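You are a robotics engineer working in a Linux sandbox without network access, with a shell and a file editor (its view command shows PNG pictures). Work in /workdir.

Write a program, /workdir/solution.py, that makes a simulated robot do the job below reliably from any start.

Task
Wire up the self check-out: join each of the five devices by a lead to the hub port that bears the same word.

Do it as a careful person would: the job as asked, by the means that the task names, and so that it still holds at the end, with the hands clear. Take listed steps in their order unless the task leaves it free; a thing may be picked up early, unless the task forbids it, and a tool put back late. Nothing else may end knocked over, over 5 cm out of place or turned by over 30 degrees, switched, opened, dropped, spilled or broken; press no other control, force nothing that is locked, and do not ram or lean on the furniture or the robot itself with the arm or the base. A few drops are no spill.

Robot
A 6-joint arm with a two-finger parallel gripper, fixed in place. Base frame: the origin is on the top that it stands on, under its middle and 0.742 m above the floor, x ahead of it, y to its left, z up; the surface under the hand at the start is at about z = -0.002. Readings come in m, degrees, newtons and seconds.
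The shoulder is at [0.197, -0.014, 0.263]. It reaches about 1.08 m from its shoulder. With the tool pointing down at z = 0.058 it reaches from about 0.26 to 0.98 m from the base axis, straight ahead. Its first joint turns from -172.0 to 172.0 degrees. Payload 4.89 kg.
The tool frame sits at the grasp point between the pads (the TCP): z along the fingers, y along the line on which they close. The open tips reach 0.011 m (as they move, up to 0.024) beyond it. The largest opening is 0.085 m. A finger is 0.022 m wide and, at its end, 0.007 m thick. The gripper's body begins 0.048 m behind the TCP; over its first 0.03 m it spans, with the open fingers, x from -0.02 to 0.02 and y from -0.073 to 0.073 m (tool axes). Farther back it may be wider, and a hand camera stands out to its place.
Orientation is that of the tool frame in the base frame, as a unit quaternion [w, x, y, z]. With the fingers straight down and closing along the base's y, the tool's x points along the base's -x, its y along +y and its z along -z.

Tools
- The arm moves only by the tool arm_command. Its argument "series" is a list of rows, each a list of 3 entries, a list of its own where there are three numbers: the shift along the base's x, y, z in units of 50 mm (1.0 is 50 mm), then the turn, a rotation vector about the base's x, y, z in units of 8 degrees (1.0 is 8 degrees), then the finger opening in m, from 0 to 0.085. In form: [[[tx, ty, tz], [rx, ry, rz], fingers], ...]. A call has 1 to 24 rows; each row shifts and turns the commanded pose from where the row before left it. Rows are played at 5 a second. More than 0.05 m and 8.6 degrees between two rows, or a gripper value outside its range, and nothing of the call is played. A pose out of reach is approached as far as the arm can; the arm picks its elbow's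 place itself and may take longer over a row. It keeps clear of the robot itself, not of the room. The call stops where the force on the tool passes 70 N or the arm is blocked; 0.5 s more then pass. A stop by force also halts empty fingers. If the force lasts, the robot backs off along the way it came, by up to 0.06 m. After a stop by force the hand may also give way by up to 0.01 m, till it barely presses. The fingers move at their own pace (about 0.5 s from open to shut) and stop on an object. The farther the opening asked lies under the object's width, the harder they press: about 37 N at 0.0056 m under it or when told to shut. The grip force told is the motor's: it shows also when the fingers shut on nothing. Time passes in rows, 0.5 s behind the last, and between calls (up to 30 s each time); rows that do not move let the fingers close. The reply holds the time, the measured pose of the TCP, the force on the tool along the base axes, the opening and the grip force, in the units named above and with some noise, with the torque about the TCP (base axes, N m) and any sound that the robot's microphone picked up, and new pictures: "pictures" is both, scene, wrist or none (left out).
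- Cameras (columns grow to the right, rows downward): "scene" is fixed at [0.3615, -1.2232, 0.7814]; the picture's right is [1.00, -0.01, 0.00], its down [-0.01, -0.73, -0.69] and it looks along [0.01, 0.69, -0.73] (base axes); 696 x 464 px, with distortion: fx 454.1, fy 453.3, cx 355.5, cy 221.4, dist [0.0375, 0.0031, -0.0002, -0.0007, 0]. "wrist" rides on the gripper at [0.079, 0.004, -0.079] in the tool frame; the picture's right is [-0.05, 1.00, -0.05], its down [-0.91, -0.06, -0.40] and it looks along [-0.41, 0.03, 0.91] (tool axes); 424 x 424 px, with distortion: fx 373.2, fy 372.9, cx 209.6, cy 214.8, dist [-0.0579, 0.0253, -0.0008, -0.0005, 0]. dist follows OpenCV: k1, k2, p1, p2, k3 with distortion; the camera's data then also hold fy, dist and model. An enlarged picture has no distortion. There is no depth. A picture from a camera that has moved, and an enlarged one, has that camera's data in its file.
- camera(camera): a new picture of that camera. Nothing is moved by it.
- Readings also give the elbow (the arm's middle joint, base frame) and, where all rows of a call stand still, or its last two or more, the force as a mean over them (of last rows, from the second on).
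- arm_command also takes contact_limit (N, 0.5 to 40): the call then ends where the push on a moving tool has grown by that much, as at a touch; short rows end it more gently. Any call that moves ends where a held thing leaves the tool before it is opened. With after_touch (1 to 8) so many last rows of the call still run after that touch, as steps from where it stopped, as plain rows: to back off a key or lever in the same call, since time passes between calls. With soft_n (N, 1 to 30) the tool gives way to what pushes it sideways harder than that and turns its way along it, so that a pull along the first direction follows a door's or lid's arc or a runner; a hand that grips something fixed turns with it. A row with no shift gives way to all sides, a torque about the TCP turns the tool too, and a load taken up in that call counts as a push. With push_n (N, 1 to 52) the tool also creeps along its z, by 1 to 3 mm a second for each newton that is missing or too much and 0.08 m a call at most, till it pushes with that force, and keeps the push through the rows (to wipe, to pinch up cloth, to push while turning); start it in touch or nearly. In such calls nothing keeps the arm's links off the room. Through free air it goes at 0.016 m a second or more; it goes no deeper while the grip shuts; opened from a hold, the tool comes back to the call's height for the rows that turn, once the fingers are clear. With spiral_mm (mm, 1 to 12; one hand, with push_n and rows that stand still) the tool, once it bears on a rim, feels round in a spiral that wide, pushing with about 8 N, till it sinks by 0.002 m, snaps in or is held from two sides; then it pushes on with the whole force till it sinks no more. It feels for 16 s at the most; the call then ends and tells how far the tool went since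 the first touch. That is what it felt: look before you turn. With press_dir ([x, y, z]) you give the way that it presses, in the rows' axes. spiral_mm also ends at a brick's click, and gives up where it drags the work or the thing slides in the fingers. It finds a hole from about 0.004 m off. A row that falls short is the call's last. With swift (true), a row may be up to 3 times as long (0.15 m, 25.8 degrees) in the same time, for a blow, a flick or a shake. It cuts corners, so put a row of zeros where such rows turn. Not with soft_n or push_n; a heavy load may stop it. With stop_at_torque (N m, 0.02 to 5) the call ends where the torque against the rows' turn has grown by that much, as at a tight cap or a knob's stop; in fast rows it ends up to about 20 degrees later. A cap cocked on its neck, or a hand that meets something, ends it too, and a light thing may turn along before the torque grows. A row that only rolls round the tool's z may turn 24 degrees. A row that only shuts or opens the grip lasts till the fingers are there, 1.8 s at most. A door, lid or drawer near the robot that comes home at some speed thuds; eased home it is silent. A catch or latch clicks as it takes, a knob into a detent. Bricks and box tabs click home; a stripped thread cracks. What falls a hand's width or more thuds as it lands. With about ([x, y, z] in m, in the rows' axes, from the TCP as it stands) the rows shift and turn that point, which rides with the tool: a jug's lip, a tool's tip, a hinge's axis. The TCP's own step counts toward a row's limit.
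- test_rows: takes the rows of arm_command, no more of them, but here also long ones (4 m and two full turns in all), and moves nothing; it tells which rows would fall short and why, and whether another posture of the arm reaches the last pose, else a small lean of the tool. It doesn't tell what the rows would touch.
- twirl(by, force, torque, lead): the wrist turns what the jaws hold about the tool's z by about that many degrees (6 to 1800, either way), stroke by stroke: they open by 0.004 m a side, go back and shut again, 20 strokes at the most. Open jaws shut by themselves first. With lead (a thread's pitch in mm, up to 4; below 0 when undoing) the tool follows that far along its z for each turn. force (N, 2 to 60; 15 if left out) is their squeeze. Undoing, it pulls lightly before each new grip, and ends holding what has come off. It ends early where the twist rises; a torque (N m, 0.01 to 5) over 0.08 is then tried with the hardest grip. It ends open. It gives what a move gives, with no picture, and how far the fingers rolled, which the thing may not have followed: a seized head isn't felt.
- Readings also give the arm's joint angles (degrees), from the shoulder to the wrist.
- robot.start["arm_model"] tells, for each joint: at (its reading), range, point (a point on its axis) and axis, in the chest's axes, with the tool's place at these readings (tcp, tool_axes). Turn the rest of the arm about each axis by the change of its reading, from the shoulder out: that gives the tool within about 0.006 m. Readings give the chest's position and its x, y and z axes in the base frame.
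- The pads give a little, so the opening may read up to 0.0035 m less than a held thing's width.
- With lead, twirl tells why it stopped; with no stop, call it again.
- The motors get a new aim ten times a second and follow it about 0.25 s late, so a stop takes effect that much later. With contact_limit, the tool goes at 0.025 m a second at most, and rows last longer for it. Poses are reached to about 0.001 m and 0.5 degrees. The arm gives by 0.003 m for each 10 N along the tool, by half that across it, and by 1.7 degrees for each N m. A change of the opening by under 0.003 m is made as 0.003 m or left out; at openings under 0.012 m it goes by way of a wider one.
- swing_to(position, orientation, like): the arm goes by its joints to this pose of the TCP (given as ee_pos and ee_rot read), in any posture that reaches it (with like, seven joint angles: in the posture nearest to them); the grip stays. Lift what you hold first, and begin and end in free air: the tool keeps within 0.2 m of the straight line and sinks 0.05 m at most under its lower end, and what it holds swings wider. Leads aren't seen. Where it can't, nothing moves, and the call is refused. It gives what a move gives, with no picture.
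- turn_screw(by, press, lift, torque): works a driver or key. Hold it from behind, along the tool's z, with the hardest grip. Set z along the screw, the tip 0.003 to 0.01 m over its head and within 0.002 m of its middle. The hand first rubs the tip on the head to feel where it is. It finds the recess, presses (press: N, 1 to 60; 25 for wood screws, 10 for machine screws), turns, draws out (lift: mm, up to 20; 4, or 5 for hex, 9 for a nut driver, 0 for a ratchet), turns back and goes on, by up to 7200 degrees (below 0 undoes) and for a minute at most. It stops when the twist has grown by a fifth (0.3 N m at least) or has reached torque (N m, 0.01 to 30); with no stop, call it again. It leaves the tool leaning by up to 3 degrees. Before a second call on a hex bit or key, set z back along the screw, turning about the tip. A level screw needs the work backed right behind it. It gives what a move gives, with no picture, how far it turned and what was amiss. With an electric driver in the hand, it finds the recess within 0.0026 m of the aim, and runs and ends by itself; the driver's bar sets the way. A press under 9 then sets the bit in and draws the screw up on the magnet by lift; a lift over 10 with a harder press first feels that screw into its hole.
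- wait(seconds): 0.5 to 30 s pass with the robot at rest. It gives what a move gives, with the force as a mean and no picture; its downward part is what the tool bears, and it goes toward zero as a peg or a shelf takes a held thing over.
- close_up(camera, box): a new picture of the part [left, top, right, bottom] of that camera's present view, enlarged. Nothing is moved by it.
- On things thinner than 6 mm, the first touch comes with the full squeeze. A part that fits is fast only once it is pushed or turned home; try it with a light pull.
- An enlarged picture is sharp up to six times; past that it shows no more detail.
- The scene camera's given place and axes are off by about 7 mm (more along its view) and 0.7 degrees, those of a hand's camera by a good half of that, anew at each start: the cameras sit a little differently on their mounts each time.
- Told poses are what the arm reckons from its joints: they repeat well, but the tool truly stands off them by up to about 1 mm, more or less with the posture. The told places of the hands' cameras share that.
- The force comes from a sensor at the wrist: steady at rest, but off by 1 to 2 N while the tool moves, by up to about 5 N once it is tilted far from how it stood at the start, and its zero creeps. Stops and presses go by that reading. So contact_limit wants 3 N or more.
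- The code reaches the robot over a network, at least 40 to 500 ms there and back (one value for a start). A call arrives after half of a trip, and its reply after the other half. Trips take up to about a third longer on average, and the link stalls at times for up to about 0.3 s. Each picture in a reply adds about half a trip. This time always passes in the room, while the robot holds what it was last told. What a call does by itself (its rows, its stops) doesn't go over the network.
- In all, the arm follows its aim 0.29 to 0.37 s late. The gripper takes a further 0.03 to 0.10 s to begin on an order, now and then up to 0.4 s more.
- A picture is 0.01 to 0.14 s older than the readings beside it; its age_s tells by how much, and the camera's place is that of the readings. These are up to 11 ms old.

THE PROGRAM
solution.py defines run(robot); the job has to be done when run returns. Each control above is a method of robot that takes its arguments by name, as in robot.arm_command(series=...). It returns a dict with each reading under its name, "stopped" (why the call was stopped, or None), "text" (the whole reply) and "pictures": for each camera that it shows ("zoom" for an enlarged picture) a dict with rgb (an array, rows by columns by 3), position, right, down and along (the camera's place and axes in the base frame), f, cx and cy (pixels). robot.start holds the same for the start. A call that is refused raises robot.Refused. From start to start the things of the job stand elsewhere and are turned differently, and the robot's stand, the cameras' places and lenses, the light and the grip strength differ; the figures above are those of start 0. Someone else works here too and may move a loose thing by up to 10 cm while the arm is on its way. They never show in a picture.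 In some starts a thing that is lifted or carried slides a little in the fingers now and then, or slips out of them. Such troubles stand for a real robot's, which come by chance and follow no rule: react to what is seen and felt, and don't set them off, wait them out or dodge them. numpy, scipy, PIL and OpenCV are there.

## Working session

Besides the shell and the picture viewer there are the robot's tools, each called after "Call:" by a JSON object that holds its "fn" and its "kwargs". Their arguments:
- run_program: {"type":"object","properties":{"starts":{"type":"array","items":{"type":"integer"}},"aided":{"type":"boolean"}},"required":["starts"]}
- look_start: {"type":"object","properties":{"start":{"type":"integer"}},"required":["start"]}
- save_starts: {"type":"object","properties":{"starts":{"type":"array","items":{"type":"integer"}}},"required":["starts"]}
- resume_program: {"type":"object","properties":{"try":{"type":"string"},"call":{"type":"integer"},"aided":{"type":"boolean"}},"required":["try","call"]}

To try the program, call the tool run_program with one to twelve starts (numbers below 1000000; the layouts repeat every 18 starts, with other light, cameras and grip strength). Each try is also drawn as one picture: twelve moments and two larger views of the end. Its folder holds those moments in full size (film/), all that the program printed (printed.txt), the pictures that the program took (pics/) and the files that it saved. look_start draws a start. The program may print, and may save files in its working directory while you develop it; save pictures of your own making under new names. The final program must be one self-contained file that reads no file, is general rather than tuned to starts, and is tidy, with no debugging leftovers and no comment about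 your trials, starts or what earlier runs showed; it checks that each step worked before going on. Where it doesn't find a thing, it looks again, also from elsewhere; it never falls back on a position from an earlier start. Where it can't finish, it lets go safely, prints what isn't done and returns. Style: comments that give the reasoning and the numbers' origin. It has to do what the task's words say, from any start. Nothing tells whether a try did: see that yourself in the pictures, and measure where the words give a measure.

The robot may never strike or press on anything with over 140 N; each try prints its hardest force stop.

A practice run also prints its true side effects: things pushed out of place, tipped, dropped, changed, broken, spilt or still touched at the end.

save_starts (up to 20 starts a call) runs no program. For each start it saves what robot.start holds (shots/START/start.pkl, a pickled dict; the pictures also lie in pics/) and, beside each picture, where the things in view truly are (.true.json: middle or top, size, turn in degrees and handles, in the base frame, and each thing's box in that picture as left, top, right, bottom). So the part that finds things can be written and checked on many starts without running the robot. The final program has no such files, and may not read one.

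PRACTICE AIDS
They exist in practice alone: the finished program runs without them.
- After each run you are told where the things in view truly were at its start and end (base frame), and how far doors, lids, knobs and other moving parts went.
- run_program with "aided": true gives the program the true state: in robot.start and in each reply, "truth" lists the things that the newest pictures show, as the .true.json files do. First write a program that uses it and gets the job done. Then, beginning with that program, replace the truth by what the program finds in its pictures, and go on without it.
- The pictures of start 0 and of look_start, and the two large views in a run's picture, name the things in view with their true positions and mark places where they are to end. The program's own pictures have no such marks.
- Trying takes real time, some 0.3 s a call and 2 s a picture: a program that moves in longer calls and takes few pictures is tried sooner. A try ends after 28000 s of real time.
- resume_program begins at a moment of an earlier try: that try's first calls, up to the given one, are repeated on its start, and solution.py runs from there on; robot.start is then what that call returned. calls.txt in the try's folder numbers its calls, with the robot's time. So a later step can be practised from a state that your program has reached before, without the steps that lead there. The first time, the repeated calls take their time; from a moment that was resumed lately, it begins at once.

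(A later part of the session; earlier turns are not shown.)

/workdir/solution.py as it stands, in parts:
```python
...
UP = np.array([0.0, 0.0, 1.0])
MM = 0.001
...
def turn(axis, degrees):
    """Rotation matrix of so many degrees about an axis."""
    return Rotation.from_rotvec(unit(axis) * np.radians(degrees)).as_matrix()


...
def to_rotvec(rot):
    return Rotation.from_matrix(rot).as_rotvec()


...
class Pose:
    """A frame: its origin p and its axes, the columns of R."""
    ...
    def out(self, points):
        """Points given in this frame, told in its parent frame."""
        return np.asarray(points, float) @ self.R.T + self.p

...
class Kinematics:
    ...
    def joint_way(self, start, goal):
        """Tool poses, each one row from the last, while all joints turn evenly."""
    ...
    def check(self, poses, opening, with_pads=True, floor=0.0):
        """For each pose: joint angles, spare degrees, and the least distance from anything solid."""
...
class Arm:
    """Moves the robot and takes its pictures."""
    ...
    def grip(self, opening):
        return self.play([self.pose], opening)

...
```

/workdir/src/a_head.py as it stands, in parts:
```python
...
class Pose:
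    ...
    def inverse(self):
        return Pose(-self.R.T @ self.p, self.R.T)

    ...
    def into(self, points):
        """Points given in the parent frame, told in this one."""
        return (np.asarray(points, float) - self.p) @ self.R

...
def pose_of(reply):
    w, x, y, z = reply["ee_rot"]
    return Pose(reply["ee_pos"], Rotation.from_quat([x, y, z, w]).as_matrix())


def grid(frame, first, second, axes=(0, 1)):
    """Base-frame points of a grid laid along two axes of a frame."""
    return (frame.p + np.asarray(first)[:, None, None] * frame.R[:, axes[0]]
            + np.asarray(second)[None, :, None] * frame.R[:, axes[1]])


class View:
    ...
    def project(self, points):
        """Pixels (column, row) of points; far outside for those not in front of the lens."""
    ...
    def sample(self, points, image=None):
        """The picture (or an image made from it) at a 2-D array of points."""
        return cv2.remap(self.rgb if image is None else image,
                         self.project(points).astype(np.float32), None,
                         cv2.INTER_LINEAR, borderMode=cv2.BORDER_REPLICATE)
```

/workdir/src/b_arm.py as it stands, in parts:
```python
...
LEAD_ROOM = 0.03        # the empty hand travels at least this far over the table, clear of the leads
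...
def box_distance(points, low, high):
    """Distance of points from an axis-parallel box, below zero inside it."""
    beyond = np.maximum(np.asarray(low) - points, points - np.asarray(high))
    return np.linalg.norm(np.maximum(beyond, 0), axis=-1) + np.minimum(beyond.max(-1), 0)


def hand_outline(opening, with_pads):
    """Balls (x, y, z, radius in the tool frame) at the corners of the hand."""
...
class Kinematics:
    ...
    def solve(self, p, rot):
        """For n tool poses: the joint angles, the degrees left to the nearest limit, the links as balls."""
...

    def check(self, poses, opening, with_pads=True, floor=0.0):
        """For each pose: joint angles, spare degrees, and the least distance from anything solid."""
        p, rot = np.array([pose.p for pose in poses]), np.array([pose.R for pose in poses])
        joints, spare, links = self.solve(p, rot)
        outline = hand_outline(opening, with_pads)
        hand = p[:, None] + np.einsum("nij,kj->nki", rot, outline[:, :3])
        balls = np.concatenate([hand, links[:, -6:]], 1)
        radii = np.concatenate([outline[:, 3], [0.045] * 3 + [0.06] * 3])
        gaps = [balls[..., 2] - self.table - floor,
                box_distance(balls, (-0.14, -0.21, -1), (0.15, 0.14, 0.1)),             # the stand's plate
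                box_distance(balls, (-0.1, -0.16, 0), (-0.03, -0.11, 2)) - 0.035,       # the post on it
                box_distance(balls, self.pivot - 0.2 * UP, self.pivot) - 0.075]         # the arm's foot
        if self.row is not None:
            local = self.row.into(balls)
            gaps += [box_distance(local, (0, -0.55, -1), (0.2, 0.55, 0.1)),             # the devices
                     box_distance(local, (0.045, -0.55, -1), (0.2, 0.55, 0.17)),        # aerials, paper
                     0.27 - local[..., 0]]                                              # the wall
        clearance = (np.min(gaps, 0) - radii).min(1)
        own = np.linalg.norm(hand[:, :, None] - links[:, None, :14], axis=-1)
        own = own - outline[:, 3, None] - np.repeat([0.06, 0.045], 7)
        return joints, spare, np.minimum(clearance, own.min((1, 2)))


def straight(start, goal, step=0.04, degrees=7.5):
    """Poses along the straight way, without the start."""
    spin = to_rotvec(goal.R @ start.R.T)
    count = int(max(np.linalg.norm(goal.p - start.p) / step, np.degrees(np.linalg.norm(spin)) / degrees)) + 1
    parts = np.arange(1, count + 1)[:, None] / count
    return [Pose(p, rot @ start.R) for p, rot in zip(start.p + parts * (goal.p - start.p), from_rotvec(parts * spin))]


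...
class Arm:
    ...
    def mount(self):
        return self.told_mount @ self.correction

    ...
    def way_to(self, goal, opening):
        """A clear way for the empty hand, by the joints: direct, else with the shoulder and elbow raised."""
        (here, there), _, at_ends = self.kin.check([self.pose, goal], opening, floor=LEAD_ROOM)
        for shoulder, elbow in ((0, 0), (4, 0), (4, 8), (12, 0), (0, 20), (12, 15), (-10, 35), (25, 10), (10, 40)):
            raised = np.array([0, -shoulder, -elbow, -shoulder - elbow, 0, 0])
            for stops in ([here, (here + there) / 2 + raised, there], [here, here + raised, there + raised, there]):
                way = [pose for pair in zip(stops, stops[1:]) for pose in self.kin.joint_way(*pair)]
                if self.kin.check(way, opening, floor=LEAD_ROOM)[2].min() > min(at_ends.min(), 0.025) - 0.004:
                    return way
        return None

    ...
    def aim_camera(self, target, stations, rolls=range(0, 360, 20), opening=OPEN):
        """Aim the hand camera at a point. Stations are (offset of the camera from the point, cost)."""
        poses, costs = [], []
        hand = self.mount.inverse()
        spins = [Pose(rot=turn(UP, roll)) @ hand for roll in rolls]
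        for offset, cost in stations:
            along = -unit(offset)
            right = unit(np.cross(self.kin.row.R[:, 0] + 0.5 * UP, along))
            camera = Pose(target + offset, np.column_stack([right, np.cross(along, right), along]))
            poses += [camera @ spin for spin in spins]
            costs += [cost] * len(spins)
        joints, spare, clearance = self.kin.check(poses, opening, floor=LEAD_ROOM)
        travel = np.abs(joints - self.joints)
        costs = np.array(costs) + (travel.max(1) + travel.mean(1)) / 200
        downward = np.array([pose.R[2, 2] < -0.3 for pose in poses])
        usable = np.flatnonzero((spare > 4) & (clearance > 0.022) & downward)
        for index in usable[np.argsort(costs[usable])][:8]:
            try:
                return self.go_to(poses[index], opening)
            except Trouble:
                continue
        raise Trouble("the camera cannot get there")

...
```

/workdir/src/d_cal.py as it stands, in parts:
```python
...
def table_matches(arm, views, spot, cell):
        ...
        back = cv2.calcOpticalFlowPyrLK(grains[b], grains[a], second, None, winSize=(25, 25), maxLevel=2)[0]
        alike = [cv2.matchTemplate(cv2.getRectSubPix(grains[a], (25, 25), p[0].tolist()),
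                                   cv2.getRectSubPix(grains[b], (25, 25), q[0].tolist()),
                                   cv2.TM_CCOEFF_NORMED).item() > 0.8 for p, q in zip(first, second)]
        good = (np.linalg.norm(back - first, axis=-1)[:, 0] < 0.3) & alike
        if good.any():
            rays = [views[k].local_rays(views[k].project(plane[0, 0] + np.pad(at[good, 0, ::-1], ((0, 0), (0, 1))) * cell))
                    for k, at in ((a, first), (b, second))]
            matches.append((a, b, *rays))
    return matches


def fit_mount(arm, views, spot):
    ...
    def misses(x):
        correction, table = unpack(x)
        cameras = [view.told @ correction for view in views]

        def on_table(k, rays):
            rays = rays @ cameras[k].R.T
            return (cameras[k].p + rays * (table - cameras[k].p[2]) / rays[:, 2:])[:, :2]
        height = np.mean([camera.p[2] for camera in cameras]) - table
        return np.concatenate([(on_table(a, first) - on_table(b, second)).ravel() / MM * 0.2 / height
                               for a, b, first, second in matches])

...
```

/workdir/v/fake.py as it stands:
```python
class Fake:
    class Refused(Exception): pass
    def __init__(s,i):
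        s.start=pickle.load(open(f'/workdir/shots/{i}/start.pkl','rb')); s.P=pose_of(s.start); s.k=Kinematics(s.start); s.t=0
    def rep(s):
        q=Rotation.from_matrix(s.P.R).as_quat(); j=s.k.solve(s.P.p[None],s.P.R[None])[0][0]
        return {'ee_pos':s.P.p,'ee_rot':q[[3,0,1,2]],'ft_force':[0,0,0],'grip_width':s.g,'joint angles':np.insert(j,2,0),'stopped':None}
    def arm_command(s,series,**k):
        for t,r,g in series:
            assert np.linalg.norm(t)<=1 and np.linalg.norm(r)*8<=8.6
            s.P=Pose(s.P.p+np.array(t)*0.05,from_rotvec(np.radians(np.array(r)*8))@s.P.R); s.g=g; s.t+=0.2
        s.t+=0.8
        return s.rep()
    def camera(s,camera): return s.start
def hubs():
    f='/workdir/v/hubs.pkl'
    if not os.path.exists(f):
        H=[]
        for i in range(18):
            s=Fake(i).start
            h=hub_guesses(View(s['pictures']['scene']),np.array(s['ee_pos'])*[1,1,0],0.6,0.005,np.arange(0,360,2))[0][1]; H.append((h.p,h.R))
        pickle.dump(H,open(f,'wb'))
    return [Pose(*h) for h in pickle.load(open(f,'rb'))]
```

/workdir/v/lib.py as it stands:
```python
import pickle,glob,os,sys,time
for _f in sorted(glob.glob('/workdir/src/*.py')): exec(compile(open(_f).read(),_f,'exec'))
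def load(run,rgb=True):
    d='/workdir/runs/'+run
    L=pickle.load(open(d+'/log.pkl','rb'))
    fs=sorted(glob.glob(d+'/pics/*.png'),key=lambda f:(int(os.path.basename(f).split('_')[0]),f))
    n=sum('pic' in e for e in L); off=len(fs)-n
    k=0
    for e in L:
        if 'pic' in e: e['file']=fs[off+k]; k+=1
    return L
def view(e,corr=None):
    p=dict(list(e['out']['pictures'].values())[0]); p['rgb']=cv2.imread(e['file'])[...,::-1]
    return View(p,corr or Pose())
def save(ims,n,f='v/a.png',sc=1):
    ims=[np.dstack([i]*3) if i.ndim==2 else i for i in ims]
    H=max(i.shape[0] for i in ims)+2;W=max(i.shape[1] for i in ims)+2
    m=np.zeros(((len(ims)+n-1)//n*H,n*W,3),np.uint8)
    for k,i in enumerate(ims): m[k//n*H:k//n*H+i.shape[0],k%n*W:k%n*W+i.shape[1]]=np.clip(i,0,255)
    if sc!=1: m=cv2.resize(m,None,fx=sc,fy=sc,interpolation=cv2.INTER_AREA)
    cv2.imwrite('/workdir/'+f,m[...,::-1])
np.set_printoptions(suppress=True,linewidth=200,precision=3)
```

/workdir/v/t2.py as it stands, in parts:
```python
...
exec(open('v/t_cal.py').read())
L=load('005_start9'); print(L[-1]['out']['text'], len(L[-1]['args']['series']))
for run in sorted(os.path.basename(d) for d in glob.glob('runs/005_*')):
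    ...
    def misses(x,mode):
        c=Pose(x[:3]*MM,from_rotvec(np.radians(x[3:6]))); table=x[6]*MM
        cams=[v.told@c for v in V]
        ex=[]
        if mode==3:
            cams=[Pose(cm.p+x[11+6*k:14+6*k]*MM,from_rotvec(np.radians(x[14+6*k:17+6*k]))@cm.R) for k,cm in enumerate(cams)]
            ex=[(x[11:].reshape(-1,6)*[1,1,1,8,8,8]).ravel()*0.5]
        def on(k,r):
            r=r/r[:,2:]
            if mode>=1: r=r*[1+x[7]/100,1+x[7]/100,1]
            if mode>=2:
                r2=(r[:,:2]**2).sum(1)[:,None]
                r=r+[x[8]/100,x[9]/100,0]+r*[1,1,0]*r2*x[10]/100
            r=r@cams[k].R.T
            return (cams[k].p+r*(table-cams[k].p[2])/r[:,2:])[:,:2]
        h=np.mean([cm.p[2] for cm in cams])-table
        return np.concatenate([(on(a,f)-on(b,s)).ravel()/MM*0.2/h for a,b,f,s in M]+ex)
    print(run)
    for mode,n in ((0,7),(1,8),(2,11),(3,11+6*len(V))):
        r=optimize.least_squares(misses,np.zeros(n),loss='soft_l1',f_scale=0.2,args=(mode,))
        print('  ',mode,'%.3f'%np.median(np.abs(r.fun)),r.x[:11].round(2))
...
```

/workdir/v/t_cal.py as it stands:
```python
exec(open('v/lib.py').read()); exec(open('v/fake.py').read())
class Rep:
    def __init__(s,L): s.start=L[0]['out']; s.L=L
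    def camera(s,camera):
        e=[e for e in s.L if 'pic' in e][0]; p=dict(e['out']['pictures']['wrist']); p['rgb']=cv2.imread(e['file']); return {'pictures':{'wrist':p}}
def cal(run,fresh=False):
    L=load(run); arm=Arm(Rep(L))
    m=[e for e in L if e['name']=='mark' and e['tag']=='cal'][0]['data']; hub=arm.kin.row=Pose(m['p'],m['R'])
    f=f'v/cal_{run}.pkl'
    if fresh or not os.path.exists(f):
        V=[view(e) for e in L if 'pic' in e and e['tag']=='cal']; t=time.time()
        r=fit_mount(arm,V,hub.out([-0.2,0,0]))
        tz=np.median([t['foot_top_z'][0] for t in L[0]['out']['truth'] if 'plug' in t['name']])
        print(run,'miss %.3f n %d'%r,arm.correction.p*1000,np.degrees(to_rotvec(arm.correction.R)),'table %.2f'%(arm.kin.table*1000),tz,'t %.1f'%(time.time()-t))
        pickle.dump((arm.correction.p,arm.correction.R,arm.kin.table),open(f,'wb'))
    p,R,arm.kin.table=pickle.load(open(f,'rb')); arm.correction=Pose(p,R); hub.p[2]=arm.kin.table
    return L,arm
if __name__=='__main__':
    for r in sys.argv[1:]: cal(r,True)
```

```bash
cd /workdir; cat > dev/e4.py <<'E'
import pickle
def run(robot):
    arm=Arm(robot); arm.grip(0.03); k=arm.kin
    rng=np.random.default_rng(int(robot.start['ee_pos'][2]*1e4)); out=[]
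    while len(out)<700:
        if rng.random()<0.7: r=rng.uniform(0.12,0.4); b=rng.uniform(-115,20); z=rng.choice([0.03,0.06,rng.uniform(0.06,0.3)])
        else: r=rng.uniform(0.3,1.0); b=rng.uniform(-115,-85); z=rng.uniform(0.03,0.3)
        p=k.pivot+[r*np.cos(np.radians(b)),r*np.sin(np.radians(b)),z-k.pivot[2]]
        R=turn(UP,rng.uniform(0,360))@turn([0,1,0],rng.uniform(0,45))@turn(UP,rng.uniform(0,360))@np.diag([-1.,1,-1])
        q,sp,cl=k.check([Pose(p,R)],0.03,floor=-1)
        if sp[0]<0 or cl[0]<-0.04 or cl[0]>0.06 and r<0.3: continue
        way=k.joint_way(arm.joints,q[0])
        while len(way)>24: way=way[:-12][::-1][::2][::-1]+way[-12:]
        rows=[[((b.p - a.p) / 0.05).tolist(), (np.degrees(to_rotvec(b.R @ a.R.T)) / 8).tolist(), 0.03] for a, b in zip([arm.pose] + way, way)]
        try: o=robot.test_rows(series=rows)
        except robot.Refused as e: continue
        out.append(([(w.p,w.R) for w in way],o['text']))
    pickle.dump(out,open('tests.pkl','wb'))
E
cat src/*.py dev/e4.py > solution.py
python3 - <<'E'
s=open('src/d_cal.py').read()
s=s.replace('''            matches.append((a, b, *rays))
''','''            # Wood grain fixes a match across its lines only, so each gets a weight by direction.
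            slopes = np.array([np.reshape(np.gradient(cv2.getRectSubPix(grains[a], (25, 25), p.tolist()) / 1.0), (2, -1))
                               for p in first[good, 0]])
            strength, axes = np.linalg.eigh(slopes @ slopes.swapaxes(1, 2))
            matches.append((a, b, *rays, axes * (strength / strength[:, 1:])[:, None] ** 0.75))
''').replace('''(on_table(a, first) - on_table(b, second)).ravel() / MM * 0.2 / height
                               for a, b, first, second in matches])''','''np.einsum("ni,nij->nj", on_table(a, first) - on_table(b, second), weights).ravel()
                               for a, b, first, second, weights in matches]) / MM * 0.2 / height''').replace("f_scale=0.2","f_scale=0.1")
open('src/d_cal.py','w').write(s)
s=open('v/t2.py').read()
s=s.replace("(on(a,f)-on(b,s)).ravel()/MM*0.2/h for a,b,f,s in M","np.einsum('ni,nij->nj',on(a,f)-on(b,s),w).ravel()/MM*0.2/h for a,b,f,s,w in M").replace("f_scale=0.2","f_scale=0.1").replace("(2,11),","").replace("if mode>=1:","if mode==1:").replace("if mode>=2:","if mode==2:").replace("L=load('005_start9');","#").replace("[1,1,1,8,8,8]).ravel()*0.5","[1,1,1,8,8,8]).ravel()*0.3")
open('v/t2.py','w').write(s)
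E
python3 v/t2.py
```

```text
005_start0
   0 0.154 [-1.24  0.46  4.04 -0.37  0.22  0.13 -1.25]
   1 0.147 [-1.3   0.4   3.09 -0.38  0.23  0.13 -1.14 -0.51]
   3 0.104 [-0.91  1.76  3.13 -0.15  0.1   0.45 -0.48 -3.85  2.23 -4.51 -1.79]
005_start10
   0 0.146 [-2.56 -1.48  5.82 -0.24  0.34  0.16 -9.95]
   1 0.150 [-2.56 -1.54  5.19 -0.25  0.34  0.16 -9.91 -0.33]
   3 0.107 [ -2.59  -1.07   5.76  -0.     0.44   0.22 -10.58   0.78   1.1   -0.98   0.73]
005_start13
   0 0.168 [-2.68 -0.34 -2.67  0.17 -0.31 -0.28 -7.94]
   1 0.168 [-2.68 -0.34 -2.64  0.17 -0.31 -0.28 -7.94  0.01]
   3 0.114 [-2.65  0.05 -3.64  0.16 -0.3  -0.14 -6.48  3.64 -6.19  5.35  6.9 ]
005_start15
   0 0.180 [-0.88 -3.17 -3.68 -0.19 -0.02 -0.13 -5.73]
   1 0.177 [-0.96 -3.26 -4.53 -0.22 -0.   -0.13 -5.67 -0.44]
   3 0.100 [-1.19 -0.93 -6.1   0.17  0.12 -0.28 -5.74 -0.85  2.81 -3.59  2.17]
005_start2
   0 0.129 [ 0.13 -4.27 -4.59 -0.27  0.15 -0.53 -3.17]
   1 0.120 [ 0.02 -4.36 -5.38 -0.28  0.17 -0.53 -3.14 -0.43]
   3 0.077 [ 0.32 -3.58 -5.06 -0.14  0.11 -0.33 -2.89  0.58 -8.01  1.47 -5.22]
005_start6
   0 0.146 [-4.09  0.55 -9.58  0.22  0.05 -0.21 -0.7 ]
   1 0.141 [ -4.13   0.4  -10.82   0.19   0.06  -0.21  -0.65  -0.65]
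   3 0.102 [ -4.78   1.27  -9.91   0.38   0.13  -0.38  -0.79 -15.46   1.68  -7.29  -6.96]
[[-0.34  0.08  0.04 -0.04  0.01  0.01]
 [ 1.13 -0.03  0.54  0.16  0.17  0.  ]
 [-0.54 -0.3   0.22  0.35 -0.01  0.03]
 [ 0.53 -0.01 -0.51  0.04  0.29 -0.01]
 [-0.56  0.3  -0.16  0.04  0.03 -0.03]
 [-0.29 -0.09 -0.35 -0.03  0.06  0.1 ]
 [ 0.41  0.01  0.17  0.01  0.01 -0.02]
 [ 0.19  0.03  0.01 -0.09  0.11 -0.01]]
005_start7
   0 0.157 [-1.94  1.33 -0.11  0.29  0.17  0.21 -3.28]
   1 0.157 [-1.93  1.3  -0.37  0.29  0.17  0.21 -3.28 -0.14]
   3 0.086 [-2.78  0.74 -0.22  0.17  0.35  0.3  -3.27 -0.33  1.77 -0.68  0.08]
005_start9
   0 0.130 [-1.11 -1.83  7.31 -0.67  0.32  0.35 -6.16]
   1 0.125 [-1.05 -2.    6.33 -0.7   0.3   0.34 -6.14 -0.52]
   3 0.090 [-0.49 -1.    6.82 -0.5   0.28  0.2  -6.23 17.16 -0.63 -1.7  -1.72]
```

Call:
{"fn": "run_program", "kwargs": {"starts": [8,10], "aided": true}}

```text
start 8: the program ran to its end; ended at 191 s after 702 calls; force stops 0; side effects: none; picture: runs/006_start8/film.png
truly, at the start (base frame, m): grey lead middle [0.265, -0.335, -0.003]; grey plug middle [0.35, -0.366, 0.0], turned -99.0 degrees; grey plug middle [0.314, -0.285, 0.0], turned -86.0 degrees; black lead middle [0.231, -0.289, -0.003]; black plug middle [0.352, -0.433, 0.0], turned -86.0 degrees; black plug middle [0.329, -0.129, 0.0], turned -86.0 degrees; yellow lead middle [0.291, -0.736, -0.002]; yellow plug middle [0.383, -0.576, 0.001], turned -94.0 degrees; yellow plug middle [0.488, -0.932, 0.0], turned -99.0 degrees; blue lead middle [0.252, -0.686, -0.001]; blue plug middle [0.365, -0.548, 0.0], turned -81.0 degrees; blue plug middle [0.332, -0.792, 0.001], turned -68.0 degrees; red lead middle [0.373, -0.71, -0.003]; red plug middle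 [0.403, -0.635, 0.0], turned -57.0 degrees; red plug middle [0.443, -0.724, 0.0], turned -56.0 degrees
truly, at the end (base frame, m): grey lead middle [0.265, -0.335, -0.003]; grey plug middle [0.35, -0.366, 0.0], turned -99.0 degrees; grey plug middle [0.314, -0.285, 0.0], turned -86.0 degrees; black lead middle [0.231, -0.289, -0.003]; black plug middle [0.352, -0.433, 0.0], turned -86.0 degrees; black plug middle [0.329, -0.129, 0.0], turned -86.0 degrees; yellow lead middle [0.291, -0.736, -0.002]; yellow plug middle [0.383, -0.576, 0.001], turned -94.0 degrees; yellow plug middle [0.488, -0.932, 0.0], turned -99.0 degrees; blue lead middle [0.252, -0.686, -0.001]; blue plug middle [0.365, -0.548, 0.0], turned -81.0 degrees; blue plug middle [0.332, -0.792, 0.001], turned -68.0 degrees; red lead middle [0.373, -0.71, -0.003]; red plug middle [0.403, -0.635, 0.0], turned -57.0 degrees; red plug middle [0.443, -0.724, 0.0], turned -56.0 degrees

start 10: the program ran to its end; ended at 210 s after 702 calls; force stops 0; side effects: none; picture: runs/006_start10/film.png
truly, at the start (base frame, m): grey lead middle [0.769, -0.269, -0.007]; grey plug middle [0.744, -0.356, -0.004], turned -171.0 degrees; grey plug middle [0.807, -0.313, -0.004], turned 168.0 degrees; black lead middle [0.701, -0.298, -0.006]; black plug middle [0.622, -0.43, -0.004], turned -114.0 degrees; black plug middle [0.917, -0.307, -0.004], turned -145.0 degrees; yellow lead middle [0.386, -0.234, -0.007]; yellow plug middle [0.59, -0.369, -0.003], turned 159.0 degrees; yellow plug middle [0.086, -0.329, -0.003], turned 133.0 degrees; blue lead middle [0.403, -0.268, -0.007]; blue plug middle [0.482, -0.342, -0.003], turned 127.0 degrees; blue plug middle [0.272, -0.378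, -0.003], turned 174.0 degrees; red lead middle [0.398, -0.291, -0.007]; red plug middle [0.447, -0.335, -0.004], turned -176.0 degrees; red plug middle [0.367, -0.368, -0.004], turned -180.0 degrees
truly, at the end (base frame, m): grey lead middle [0.769, -0.269, -0.007]; grey plug middle [0.744, -0.356, -0.004], turned -171.0 degrees; grey plug middle [0.807, -0.313, -0.004], turned 168.0 degrees; black lead middle [0.701, -0.298, -0.006]; black plug middle [0.622, -0.43, -0.004], turned -114.0 degrees; black plug middle [0.917, -0.307, -0.004], turned -145.0 degrees; yellow lead middle [0.386, -0.234, -0.007]; yellow plug middle [0.59, -0.369, -0.003], turned 159.0 degrees; yellow plug middle [0.086, -0.329, -0.003], turned 133.0 degrees; blue lead middle [0.403, -0.268, -0.007]; blue plug middle [0.482, -0.342, -0.003], turned 127.0 degrees; blue plug middle [0.272, -0.378, -0.003], turned 174.0 degrees; red lead middle [0.398, -0.291, -0.007]; red plug middle [0.447, -0.335, -0.004], turned -176.0 degrees; red plug middle [0.367, -0.368, -0.004], turned -180.0 degrees
```

```bash
cd /workdir; cat > v/t3.py <<'E'
exec(open('v/lib.py').read()); exec(open('v/fake.py').read())
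import re,collections
k=Fake(0).k
for st in (8,10):
    T=pickle.load(open(f'runs/006_start{st}/tests.pkl','rb'))
    C=collections.Counter(); bad=[];free=[]
    for way,t in T:
        way=[Pose(*w) for w in way]
        m=re.search(r'\(row (\d+): ([^;]*); short by ([\d.]+) m',t)
        q,sp,cl=k.check(way,0.03,floor=-1)
        if m:
            n=int(m[1])-1; C[m[2]]+=1; bad.append((cl[:n+1].min(),m[2],float(m[3]),q[n],way[n].p,way[n].R[:,2]))
        else: C[t[:30]]+=1; free.append((cl[-1],q[-1],way[-1].p,way[-1].R[:,2]))
    print(C)
    print('bad',np.histogram([b[0] for b in bad],np.arange(-0.05,0.09,0.01))[0]); print('free',np.histogram([b[0] for b in free],np.arange(-0.05,0.09,0.01))[0])
    for b in sorted(bad,key=lambda b:-b[0])[:12]: print('%.3f'%b[0],b[1][-12:],b[2],b[3].round(),b[4],b[5].round(1))
    for b in sorted(free,key=lambda b:b[0])[:6]: print('free %.3f'%b[0],b[1].round(),b[2],b[3].round(1))
    print('min q1 free',sorted((round(b[1][0]),round(b[1][1])) for b in free)[:25])
E
python3 v/t3.py
```

```text
Counter({'every row is in reach': 524, "the arm would meet the robot's body": 176})
bad [ 1 11  7  9 29 27 16  6  7  6  9  6 11 29]
free [ 0 12 17 12 11 16 30 44 35 33 47 54 61 77]
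0.088 robot's body 0.034 [-114.   26.   94.  102.   64.  -61.] [ 0.058 -0.601  0.207] [ 0.5  0.1 -0.9]
0.088 robot's body 0.014 [-114.   33.  101.  110.   60.   -8.] [ 0.08  -0.58   0.115] [ 0.6  0.1 -0.8]
0.088 robot's body 0.02 [-115.   36.   87.  104.   59.    6.] [ 0.036 -0.653  0.159] [ 0.6  0.  -0.8]
0.087 robot's body 0.01 [-121.   46.   62.  124.   70.   78.] [-0.187 -0.828  0.249] [ 0.2 -0.4 -0.9]
0.087 robot's body 0.01 [-114.   34.   80.  116.   70. -106.] [-0.024 -0.731  0.228] [ 0.3 -0.2 -0.9]
0.087 robot's body 0.012 [-113.   31.  105.  128.   74.  -76.] [ 0.029 -0.593  0.105] [ 0.3  0.  -1. ]
0.087 robot's body 0.008 [-111.   27.   85.  105.   75. -103.] [ 0.014 -0.658  0.248] [ 0.3  0.  -1. ]
0.087 robot's body 0.007 [-114.   35.   71.  104.   74.   80.] [-0.044 -0.734  0.274] [ 0.3 -0.1 -1. ]
0.087 robot's body 0.019 [-115.   37.   85.  108.   80.  -81.] [-0.046 -0.641  0.142] [ 0.3  0.1 -1. ]
0.087 robot's body 0.017 [-113.   30.   88.  119.   76.   22.] [-0.015 -0.682  0.215] [ 0.2 -0.1 -1. ]
0.087 robot's body 0.018 [-114.   33.   98.  124.   75.   47.] [-0.004 -0.625  0.114] [ 0.3  0.  -1. ]
0.087 robot's body 0.012 [-114.   35.   73.  115.   80.   99.] [-0.084 -0.752  0.265] [ 0.1 -0.2 -1. ]
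free -0.040 [-105.   24.  153.  169.  116.  -63.] [ 0.021 -0.259  0.03 ] [-0.4  0.2 -0.9]
free -0.039 [-110.    0.  123.  105.  100.  159.] [ 0.028 -0.359  0.215] [-0.1  0.4 -0.9]
free -0.039 [-108.  -26.  152.  131.  119.  -44.] [-0.001 -0.246  0.218] [-0.5  0.1 -0.9]
free -0.034 [-107.  -28.  152.  155.   80. -166.] [ 0.131 -0.372  0.271] [ 0.  -0.5 -0.8]
free -0.033 [-107.   -8.  120.   71.   78.   75.] [ 0.173 -0.266  0.293] [ 0.4  0.6 -0.7]
free -0.033 [-110.   19.  140.  155.  133.  -40.] [-0.091 -0.328  0.11 ] [-0.6  0.3 -0.7]
min q1 free [(-133, 60), (-133, 62), (-128, 60), (-125, 50), (-124, 64), (-124, 78), (-123, 47), (-123, 49), (-123, 62), (-122, -62), (-122, 52), (-122, 61), (-122, 68), (-121, 55), (-121, 57), (-121, 61), (-121, 63), (-121, 69), (-120, 63), (-119, 46), (-119, 61), (-118, 50), (-118, 52), (-118, 62), (-117, 47)]
Counter({'every row is in reach': 517, "the arm would meet the robot's body": 183})
bad [ 0  9 11 15 32 42 17  8  3  4  9  5 10 18]
free [ 0  9 12 11 19 22 32 35 28 30 55 52 63 82]
0.088 robot's body 0.01 [-115.   37.   92.  139.   69.   90.] [-0.032 -0.728  0.148] [ 0.3 -0.3 -0.9]
0.087 robot's body 0.041 [-117.   36.   79.   85.   59.   38.] [ 0.027 -0.643  0.209] [ 0.7  0.2 -0.7]
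0.087 robot's body 0.024 [-114.   33.   74.   77.   72.   44.] [ 0.012 -0.611  0.253] [ 0.5  0.3 -0.8]
0.087 robot's body 0.015 [-113.   30.   84.  112.   76. -133.] [-0.013 -0.682  0.227] [ 0.2 -0.  -1. ]
0.087 robot's body 0.033 [-117.   39.   79.   98.   77.  -89.] [-0.056 -0.643  0.151] [ 0.4  0.2 -0.9]
0.087 robot's body 0.02 [-115.   38.   73.  120.   79.    3.] [-0.106 -0.768  0.241] [ 0.1 -0.2 -1. ]
0.086 robot's body 0.023 [-114.   34.   88.  126.   85.   72.] [-0.08  -0.684  0.166] [ 0.1 -0.1 -1. ]
0.086 robot's body 0.012 [-119.   43.   89.  127.   89.  102.] [-0.139 -0.646  0.067] [ 0.   0.1 -1. ]
0.086 robot's body 0.024 [-119.   44.   51.   90.   90. -158.] [-0.194 -0.731  0.287] [ 0.1  0.1 -1. ]
0.086 robot's body 0.024 [-115.   34.   99.  103.   87.   53.] [-0.013 -0.505  0.087] [ 0.3  0.4 -0.9]
0.086 robot's body 0.04 [-115.   33.   95.  143.   79. -153.] [-0.068 -0.707  0.176] [ 0.1 -0.3 -0.9]
0.085 robot's body 0.02 [-116.   38.   83.  119.   91.   98.] [-0.122 -0.677  0.149] [-0.  0. -1.]
free -0.040 [-105.   31.  157.  172.   52. -114.] [ 0.28  -0.272  0.03 ] [ 0.6  0.  -0.8]
free -0.036 [-109.    9.  128.  113.  127.  -79.] [-0.063 -0.322  0.176] [-0.5  0.5 -0.7]
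free -0.035 [-106.  -12.  142.  132.   93.   59.] [ 0.086 -0.344  0.192] [-0.1 -0.  -1. ]
free -0.035 [-103.   21.  154.  176.   91.   -5.] [ 0.124 -0.312  0.03 ] [-0. -0. -1.]
free -0.034 [-104.   39.  158.  217.   76.   93.] [ 0.168 -0.361  0.03 ] [ 0.2 -0.4 -0.9]
free -0.034 [-105.   40.  160.  221.   90.   33.] [ 0.109 -0.346  0.03 ] [-0.1 -0.3 -0.9]
min q1 free [(-138, -57), (-136, -64), (-131, -65), (-128, 50), (-127, 49), (-127, 72), (-126, -67), (-126, 59), (-125, 61), (-125, 72), (-123, 55), (-122, 52), (-122, 60), (-122, 68), (-121, 53), (-120, 47), (-120, 52), (-120, 59), (-120, 63), (-120, 72), (-120, 72), (-119, 48), (-119, 53), (-119, 60), (-119, 60)]
```

```bash
cd /workdir; cat > v/t4.py <<'E'
exec(open('v/lib.py').read()); exec(open('v/fake.py').read())
import re,collections
k=Fake(0).k
P=[];Y=[]
for st in (8,10):
    for way,t in pickle.load(open(f'runs/006_start{st}/tests.pkl','rb')):
        m=re.search(r'\(row (\d+): ([^;]*); short by ([\d.]+) m',t)
        if m: P.append(way[int(m[1])-1]); Y.append(-1)
        else: P.append(way[-1]); Y.append(1)
Y=np.array(Y); p=np.array([a for a,b in P]); rot=np.array([b for a,b in P])
q,sp,links=k.solve(p,rot); outline=hand_outline(0.03,True)
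hand = p[:, None] + np.einsum("nij,kj->nki", rot, outline[:, :3])
balls=np.concatenate([hand,links[:,7:]],1)
def parts(x):
    radii=np.concatenate([outline[:,3],np.linspace(x[9],x[10],7),[x[11]]*2])
    g=[(box_distance(balls,(-0.14,x[0],-1),(x[1],0.14,x[2]))-radii).min(1),
       (np.hypot(balls[...,0]-x[3],balls[...,1]-x[4])-x[5]-radii).min(1),
       (box_distance(balls,k.pivot-0.2*UP,k.pivot)-x[6]-radii).min(1)]
    own=np.linalg.norm(hand[:,:,None]-links[:,None,:14],axis=-1)-outline[:,3,None]
    g+=[own[:,:,:7].min((1,2))-x[7],own[:,:,7:].min((1,2))-x[8]]
    g+=[np.linalg.norm(links[:,-2:,None]-links[:,None,:7],axis=-1).min((1,2))-x[12]]
    return np.array(g)
x0=np.array([-0.21,0.15,0.1,-0.09,-0.15,0.03,0.075,0.06,0.045,0.05,0.05,0.06,0.11])
def loss(x): return np.logaddexp(0,-Y*parts(x).min(0)/0.004).sum()+(((x-x0)/0.02)**2).sum()
r=optimize.minimize(loss,x0,method='L-BFGS-B',options=dict(eps=1e-4)); print(r.x,r.fun)
G=parts(r.x); c=G.min(0)
print('bad',np.histogram(c[Y<0],np.arange(-0.03,0.04,0.005))[0]);print('free',np.histogram(c[Y>0],np.arange(-0.03,0.04,0.005))[0])
print(np.bincount(G.argmin(0)[Y<0]))
for i in np.argsort(-c*(Y<0))[:6]: print(G[:,i],q[i].round(),p[i],rot[i][:,2].round(1))
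E
python3 v/t4.py
```

```text
[-0.215  0.153  0.105 -0.1   -0.146  0.035  0.07   0.085  0.043  0.077  0.077  0.06   0.11 ] 164.70166892028334
bad [16 29 43 74 97 74 16  3  0  0  0  0  0  0]
free [ 0  0  2  4  7 26 36 56 62 53 53 53 52 35]
[ 42 209  85  23]
[0.11  0.007 0.173 0.128 0.079 0.185] [-107.  -10.  131.  100.  101.   26.] [ 0.065 -0.282  0.221] [-0.1  0.4 -0.9]
[0.006 0.247 0.016 0.115 0.052 0.071] [  2.  58. 152. 242. 118.   9.] [0.419 0.034 0.022] [ 0.5 -0.5 -0.8]
[0.367 0.006 0.278 0.381 0.103 0.282] [-121.   46.   62.  124.   70.   78.] [-0.187 -0.828  0.249] [ 0.2 -0.4 -0.9]
[0.016 0.005 0.116 0.106 0.073 0.145] [-107.   -2.  139.  104.  108.  -97.] [ 0.052 -0.217  0.154] [-0.1  0.6 -0.8]
[0.39  0.004 0.278 0.366 0.089 0.282] [-119.   44.   51.   90.   90. -158.] [-0.194 -0.731  0.287] [ 0.1  0.1 -1. ]
[0.098 0.107 0.004 0.021 0.085 0.03 ] [-59. -50. 159. 120.  95. -89.] [ 0.254 -0.1    0.187] [ 0.  -0.2 -1. ]
```

```bash
cd /workdir; python3 - <<'E'
s=open('src/b_arm.py').read()
a=s.index('    def check(self'); b=s.index('def straight(')
s=s[:a]+'''    def check(self, poses, opening, working=False):
        """For each pose: the joint angles, the spare degrees, and the spare room (below zero is too near).

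        A travelling hand keeps 20 mm from the room and stays over the leads. A working one may come within
        4 mm, and its pads are the caller's business.
        """
        p, rot = np.array([pose.p for pose in poses]), np.array([pose.R for pose in poses])
        joints, spare, links = self.solve(p, rot)
        outline = hand_outline(opening, with_pads=not working)
        hand = p[:, None] + np.einsum("nij,kj->nki", rot, outline[:, :3])
        balls = np.concatenate([hand, links[:, 7:]], 1)

        room = [balls[..., 2] - self.table - (0 if working else LEAD_ROOM)]
        if self.row is not None:
            local = self.row.into(balls)
            room += [box_distance(local, (0, -0.55, -1), (0.2, 0.55, 0.1)),             # the devices
                     box_distance(local, (0.045, -0.55, -1), (0.2, 0.55, 0.17)),        # aerials, paper
                     0.27 - local[..., 0]]                                              # the wall
        room = np.min(room, 0) - np.concatenate([outline[:, 3], [0.065] * 9]) - (0.004 if working else 0.02)

        # The robot's own parts, as large as test_rows shows that it takes them, and 8 mm more.
        stand = np.min([box_distance(balls, (-0.14, -0.215, -1), (0.153, 0.14, 0.105)),         # its plate
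                        np.linalg.norm(balls[..., :2] - (-0.1, -0.146), axis=-1) - 0.035,       # the post on it
                        box_distance(balls, self.pivot - 0.2 * UP, self.pivot) - 0.07], 0)      # the arm's foot
        stand -= np.concatenate([outline[:, 3], [0.077] * 7, [0.06] * 2])
        limbs = np.linalg.norm(hand[:, :, None] - links[:, None, :14], axis=-1)
        limbs -= outline[:, 3, None] + np.repeat([0.085, 0.043], 7)
        return joints, spare, np.min([room.min(1), stand.min(1) - 0.008, limbs.min((1, 2)) - 0.008], 0)


'''+s[b:]
s=s.replace(", floor=LEAD_ROOM","").replace("> min(at_ends.min(), 0.025) - 0.004","> min(at_ends.min(), 0.003) - 0.003").replace("(clearance > 0.022)","(clearance > 0)")
open('src/b_arm.py','w').write(s)
E
cat > v/t5.py <<'E'
__name__='x'
exec(open('v/t_cal.py').read())
ims=[];rows=[]
for run in sorted(os.path.basename(d) for d in glob.glob('runs/005_*')):
    L,arm=cal(run,True); hub=arm.kin.row
    for e in L:
        if 'out' in e and 'ee_pos' in e['out']: T=pose_of(e['out'])
        if 'pic' in e and e['tag']=='fingers': v=view(e,arm.correction); H=v.pose@arm.mount.inverse()
    im=(255*(v.rgb/255)**0.6).astype(np.uint8).copy()
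    for y in (-0.007,0,0.007):
        cv2.drawMarker(im,tuple(v.project(H.out([0.011,y,0.024])).round().astype(int).tolist()),(255,0,255),0,9)
    ims.append(im[100:324,100:324])
    row=[]
    for e in L:
        if e['name']=='mark' and e['tag']=='row': y=e['data']['y']
        if e['name']=='close_up' and e['tag']=='row':
            v=view(e,arm.correction); row.append(v.sample(grid(hub,np.arange(0.075,-0.01,-0.0006),y+np.arange(0.075,-0.075,-0.0006),(2,1))))
    if row: rows.append(np.hstack(row))
save([np.hstack(ims)]+rows,1)
E
python3 v/t5.py >/dev/null
```

```text
(no output)
```

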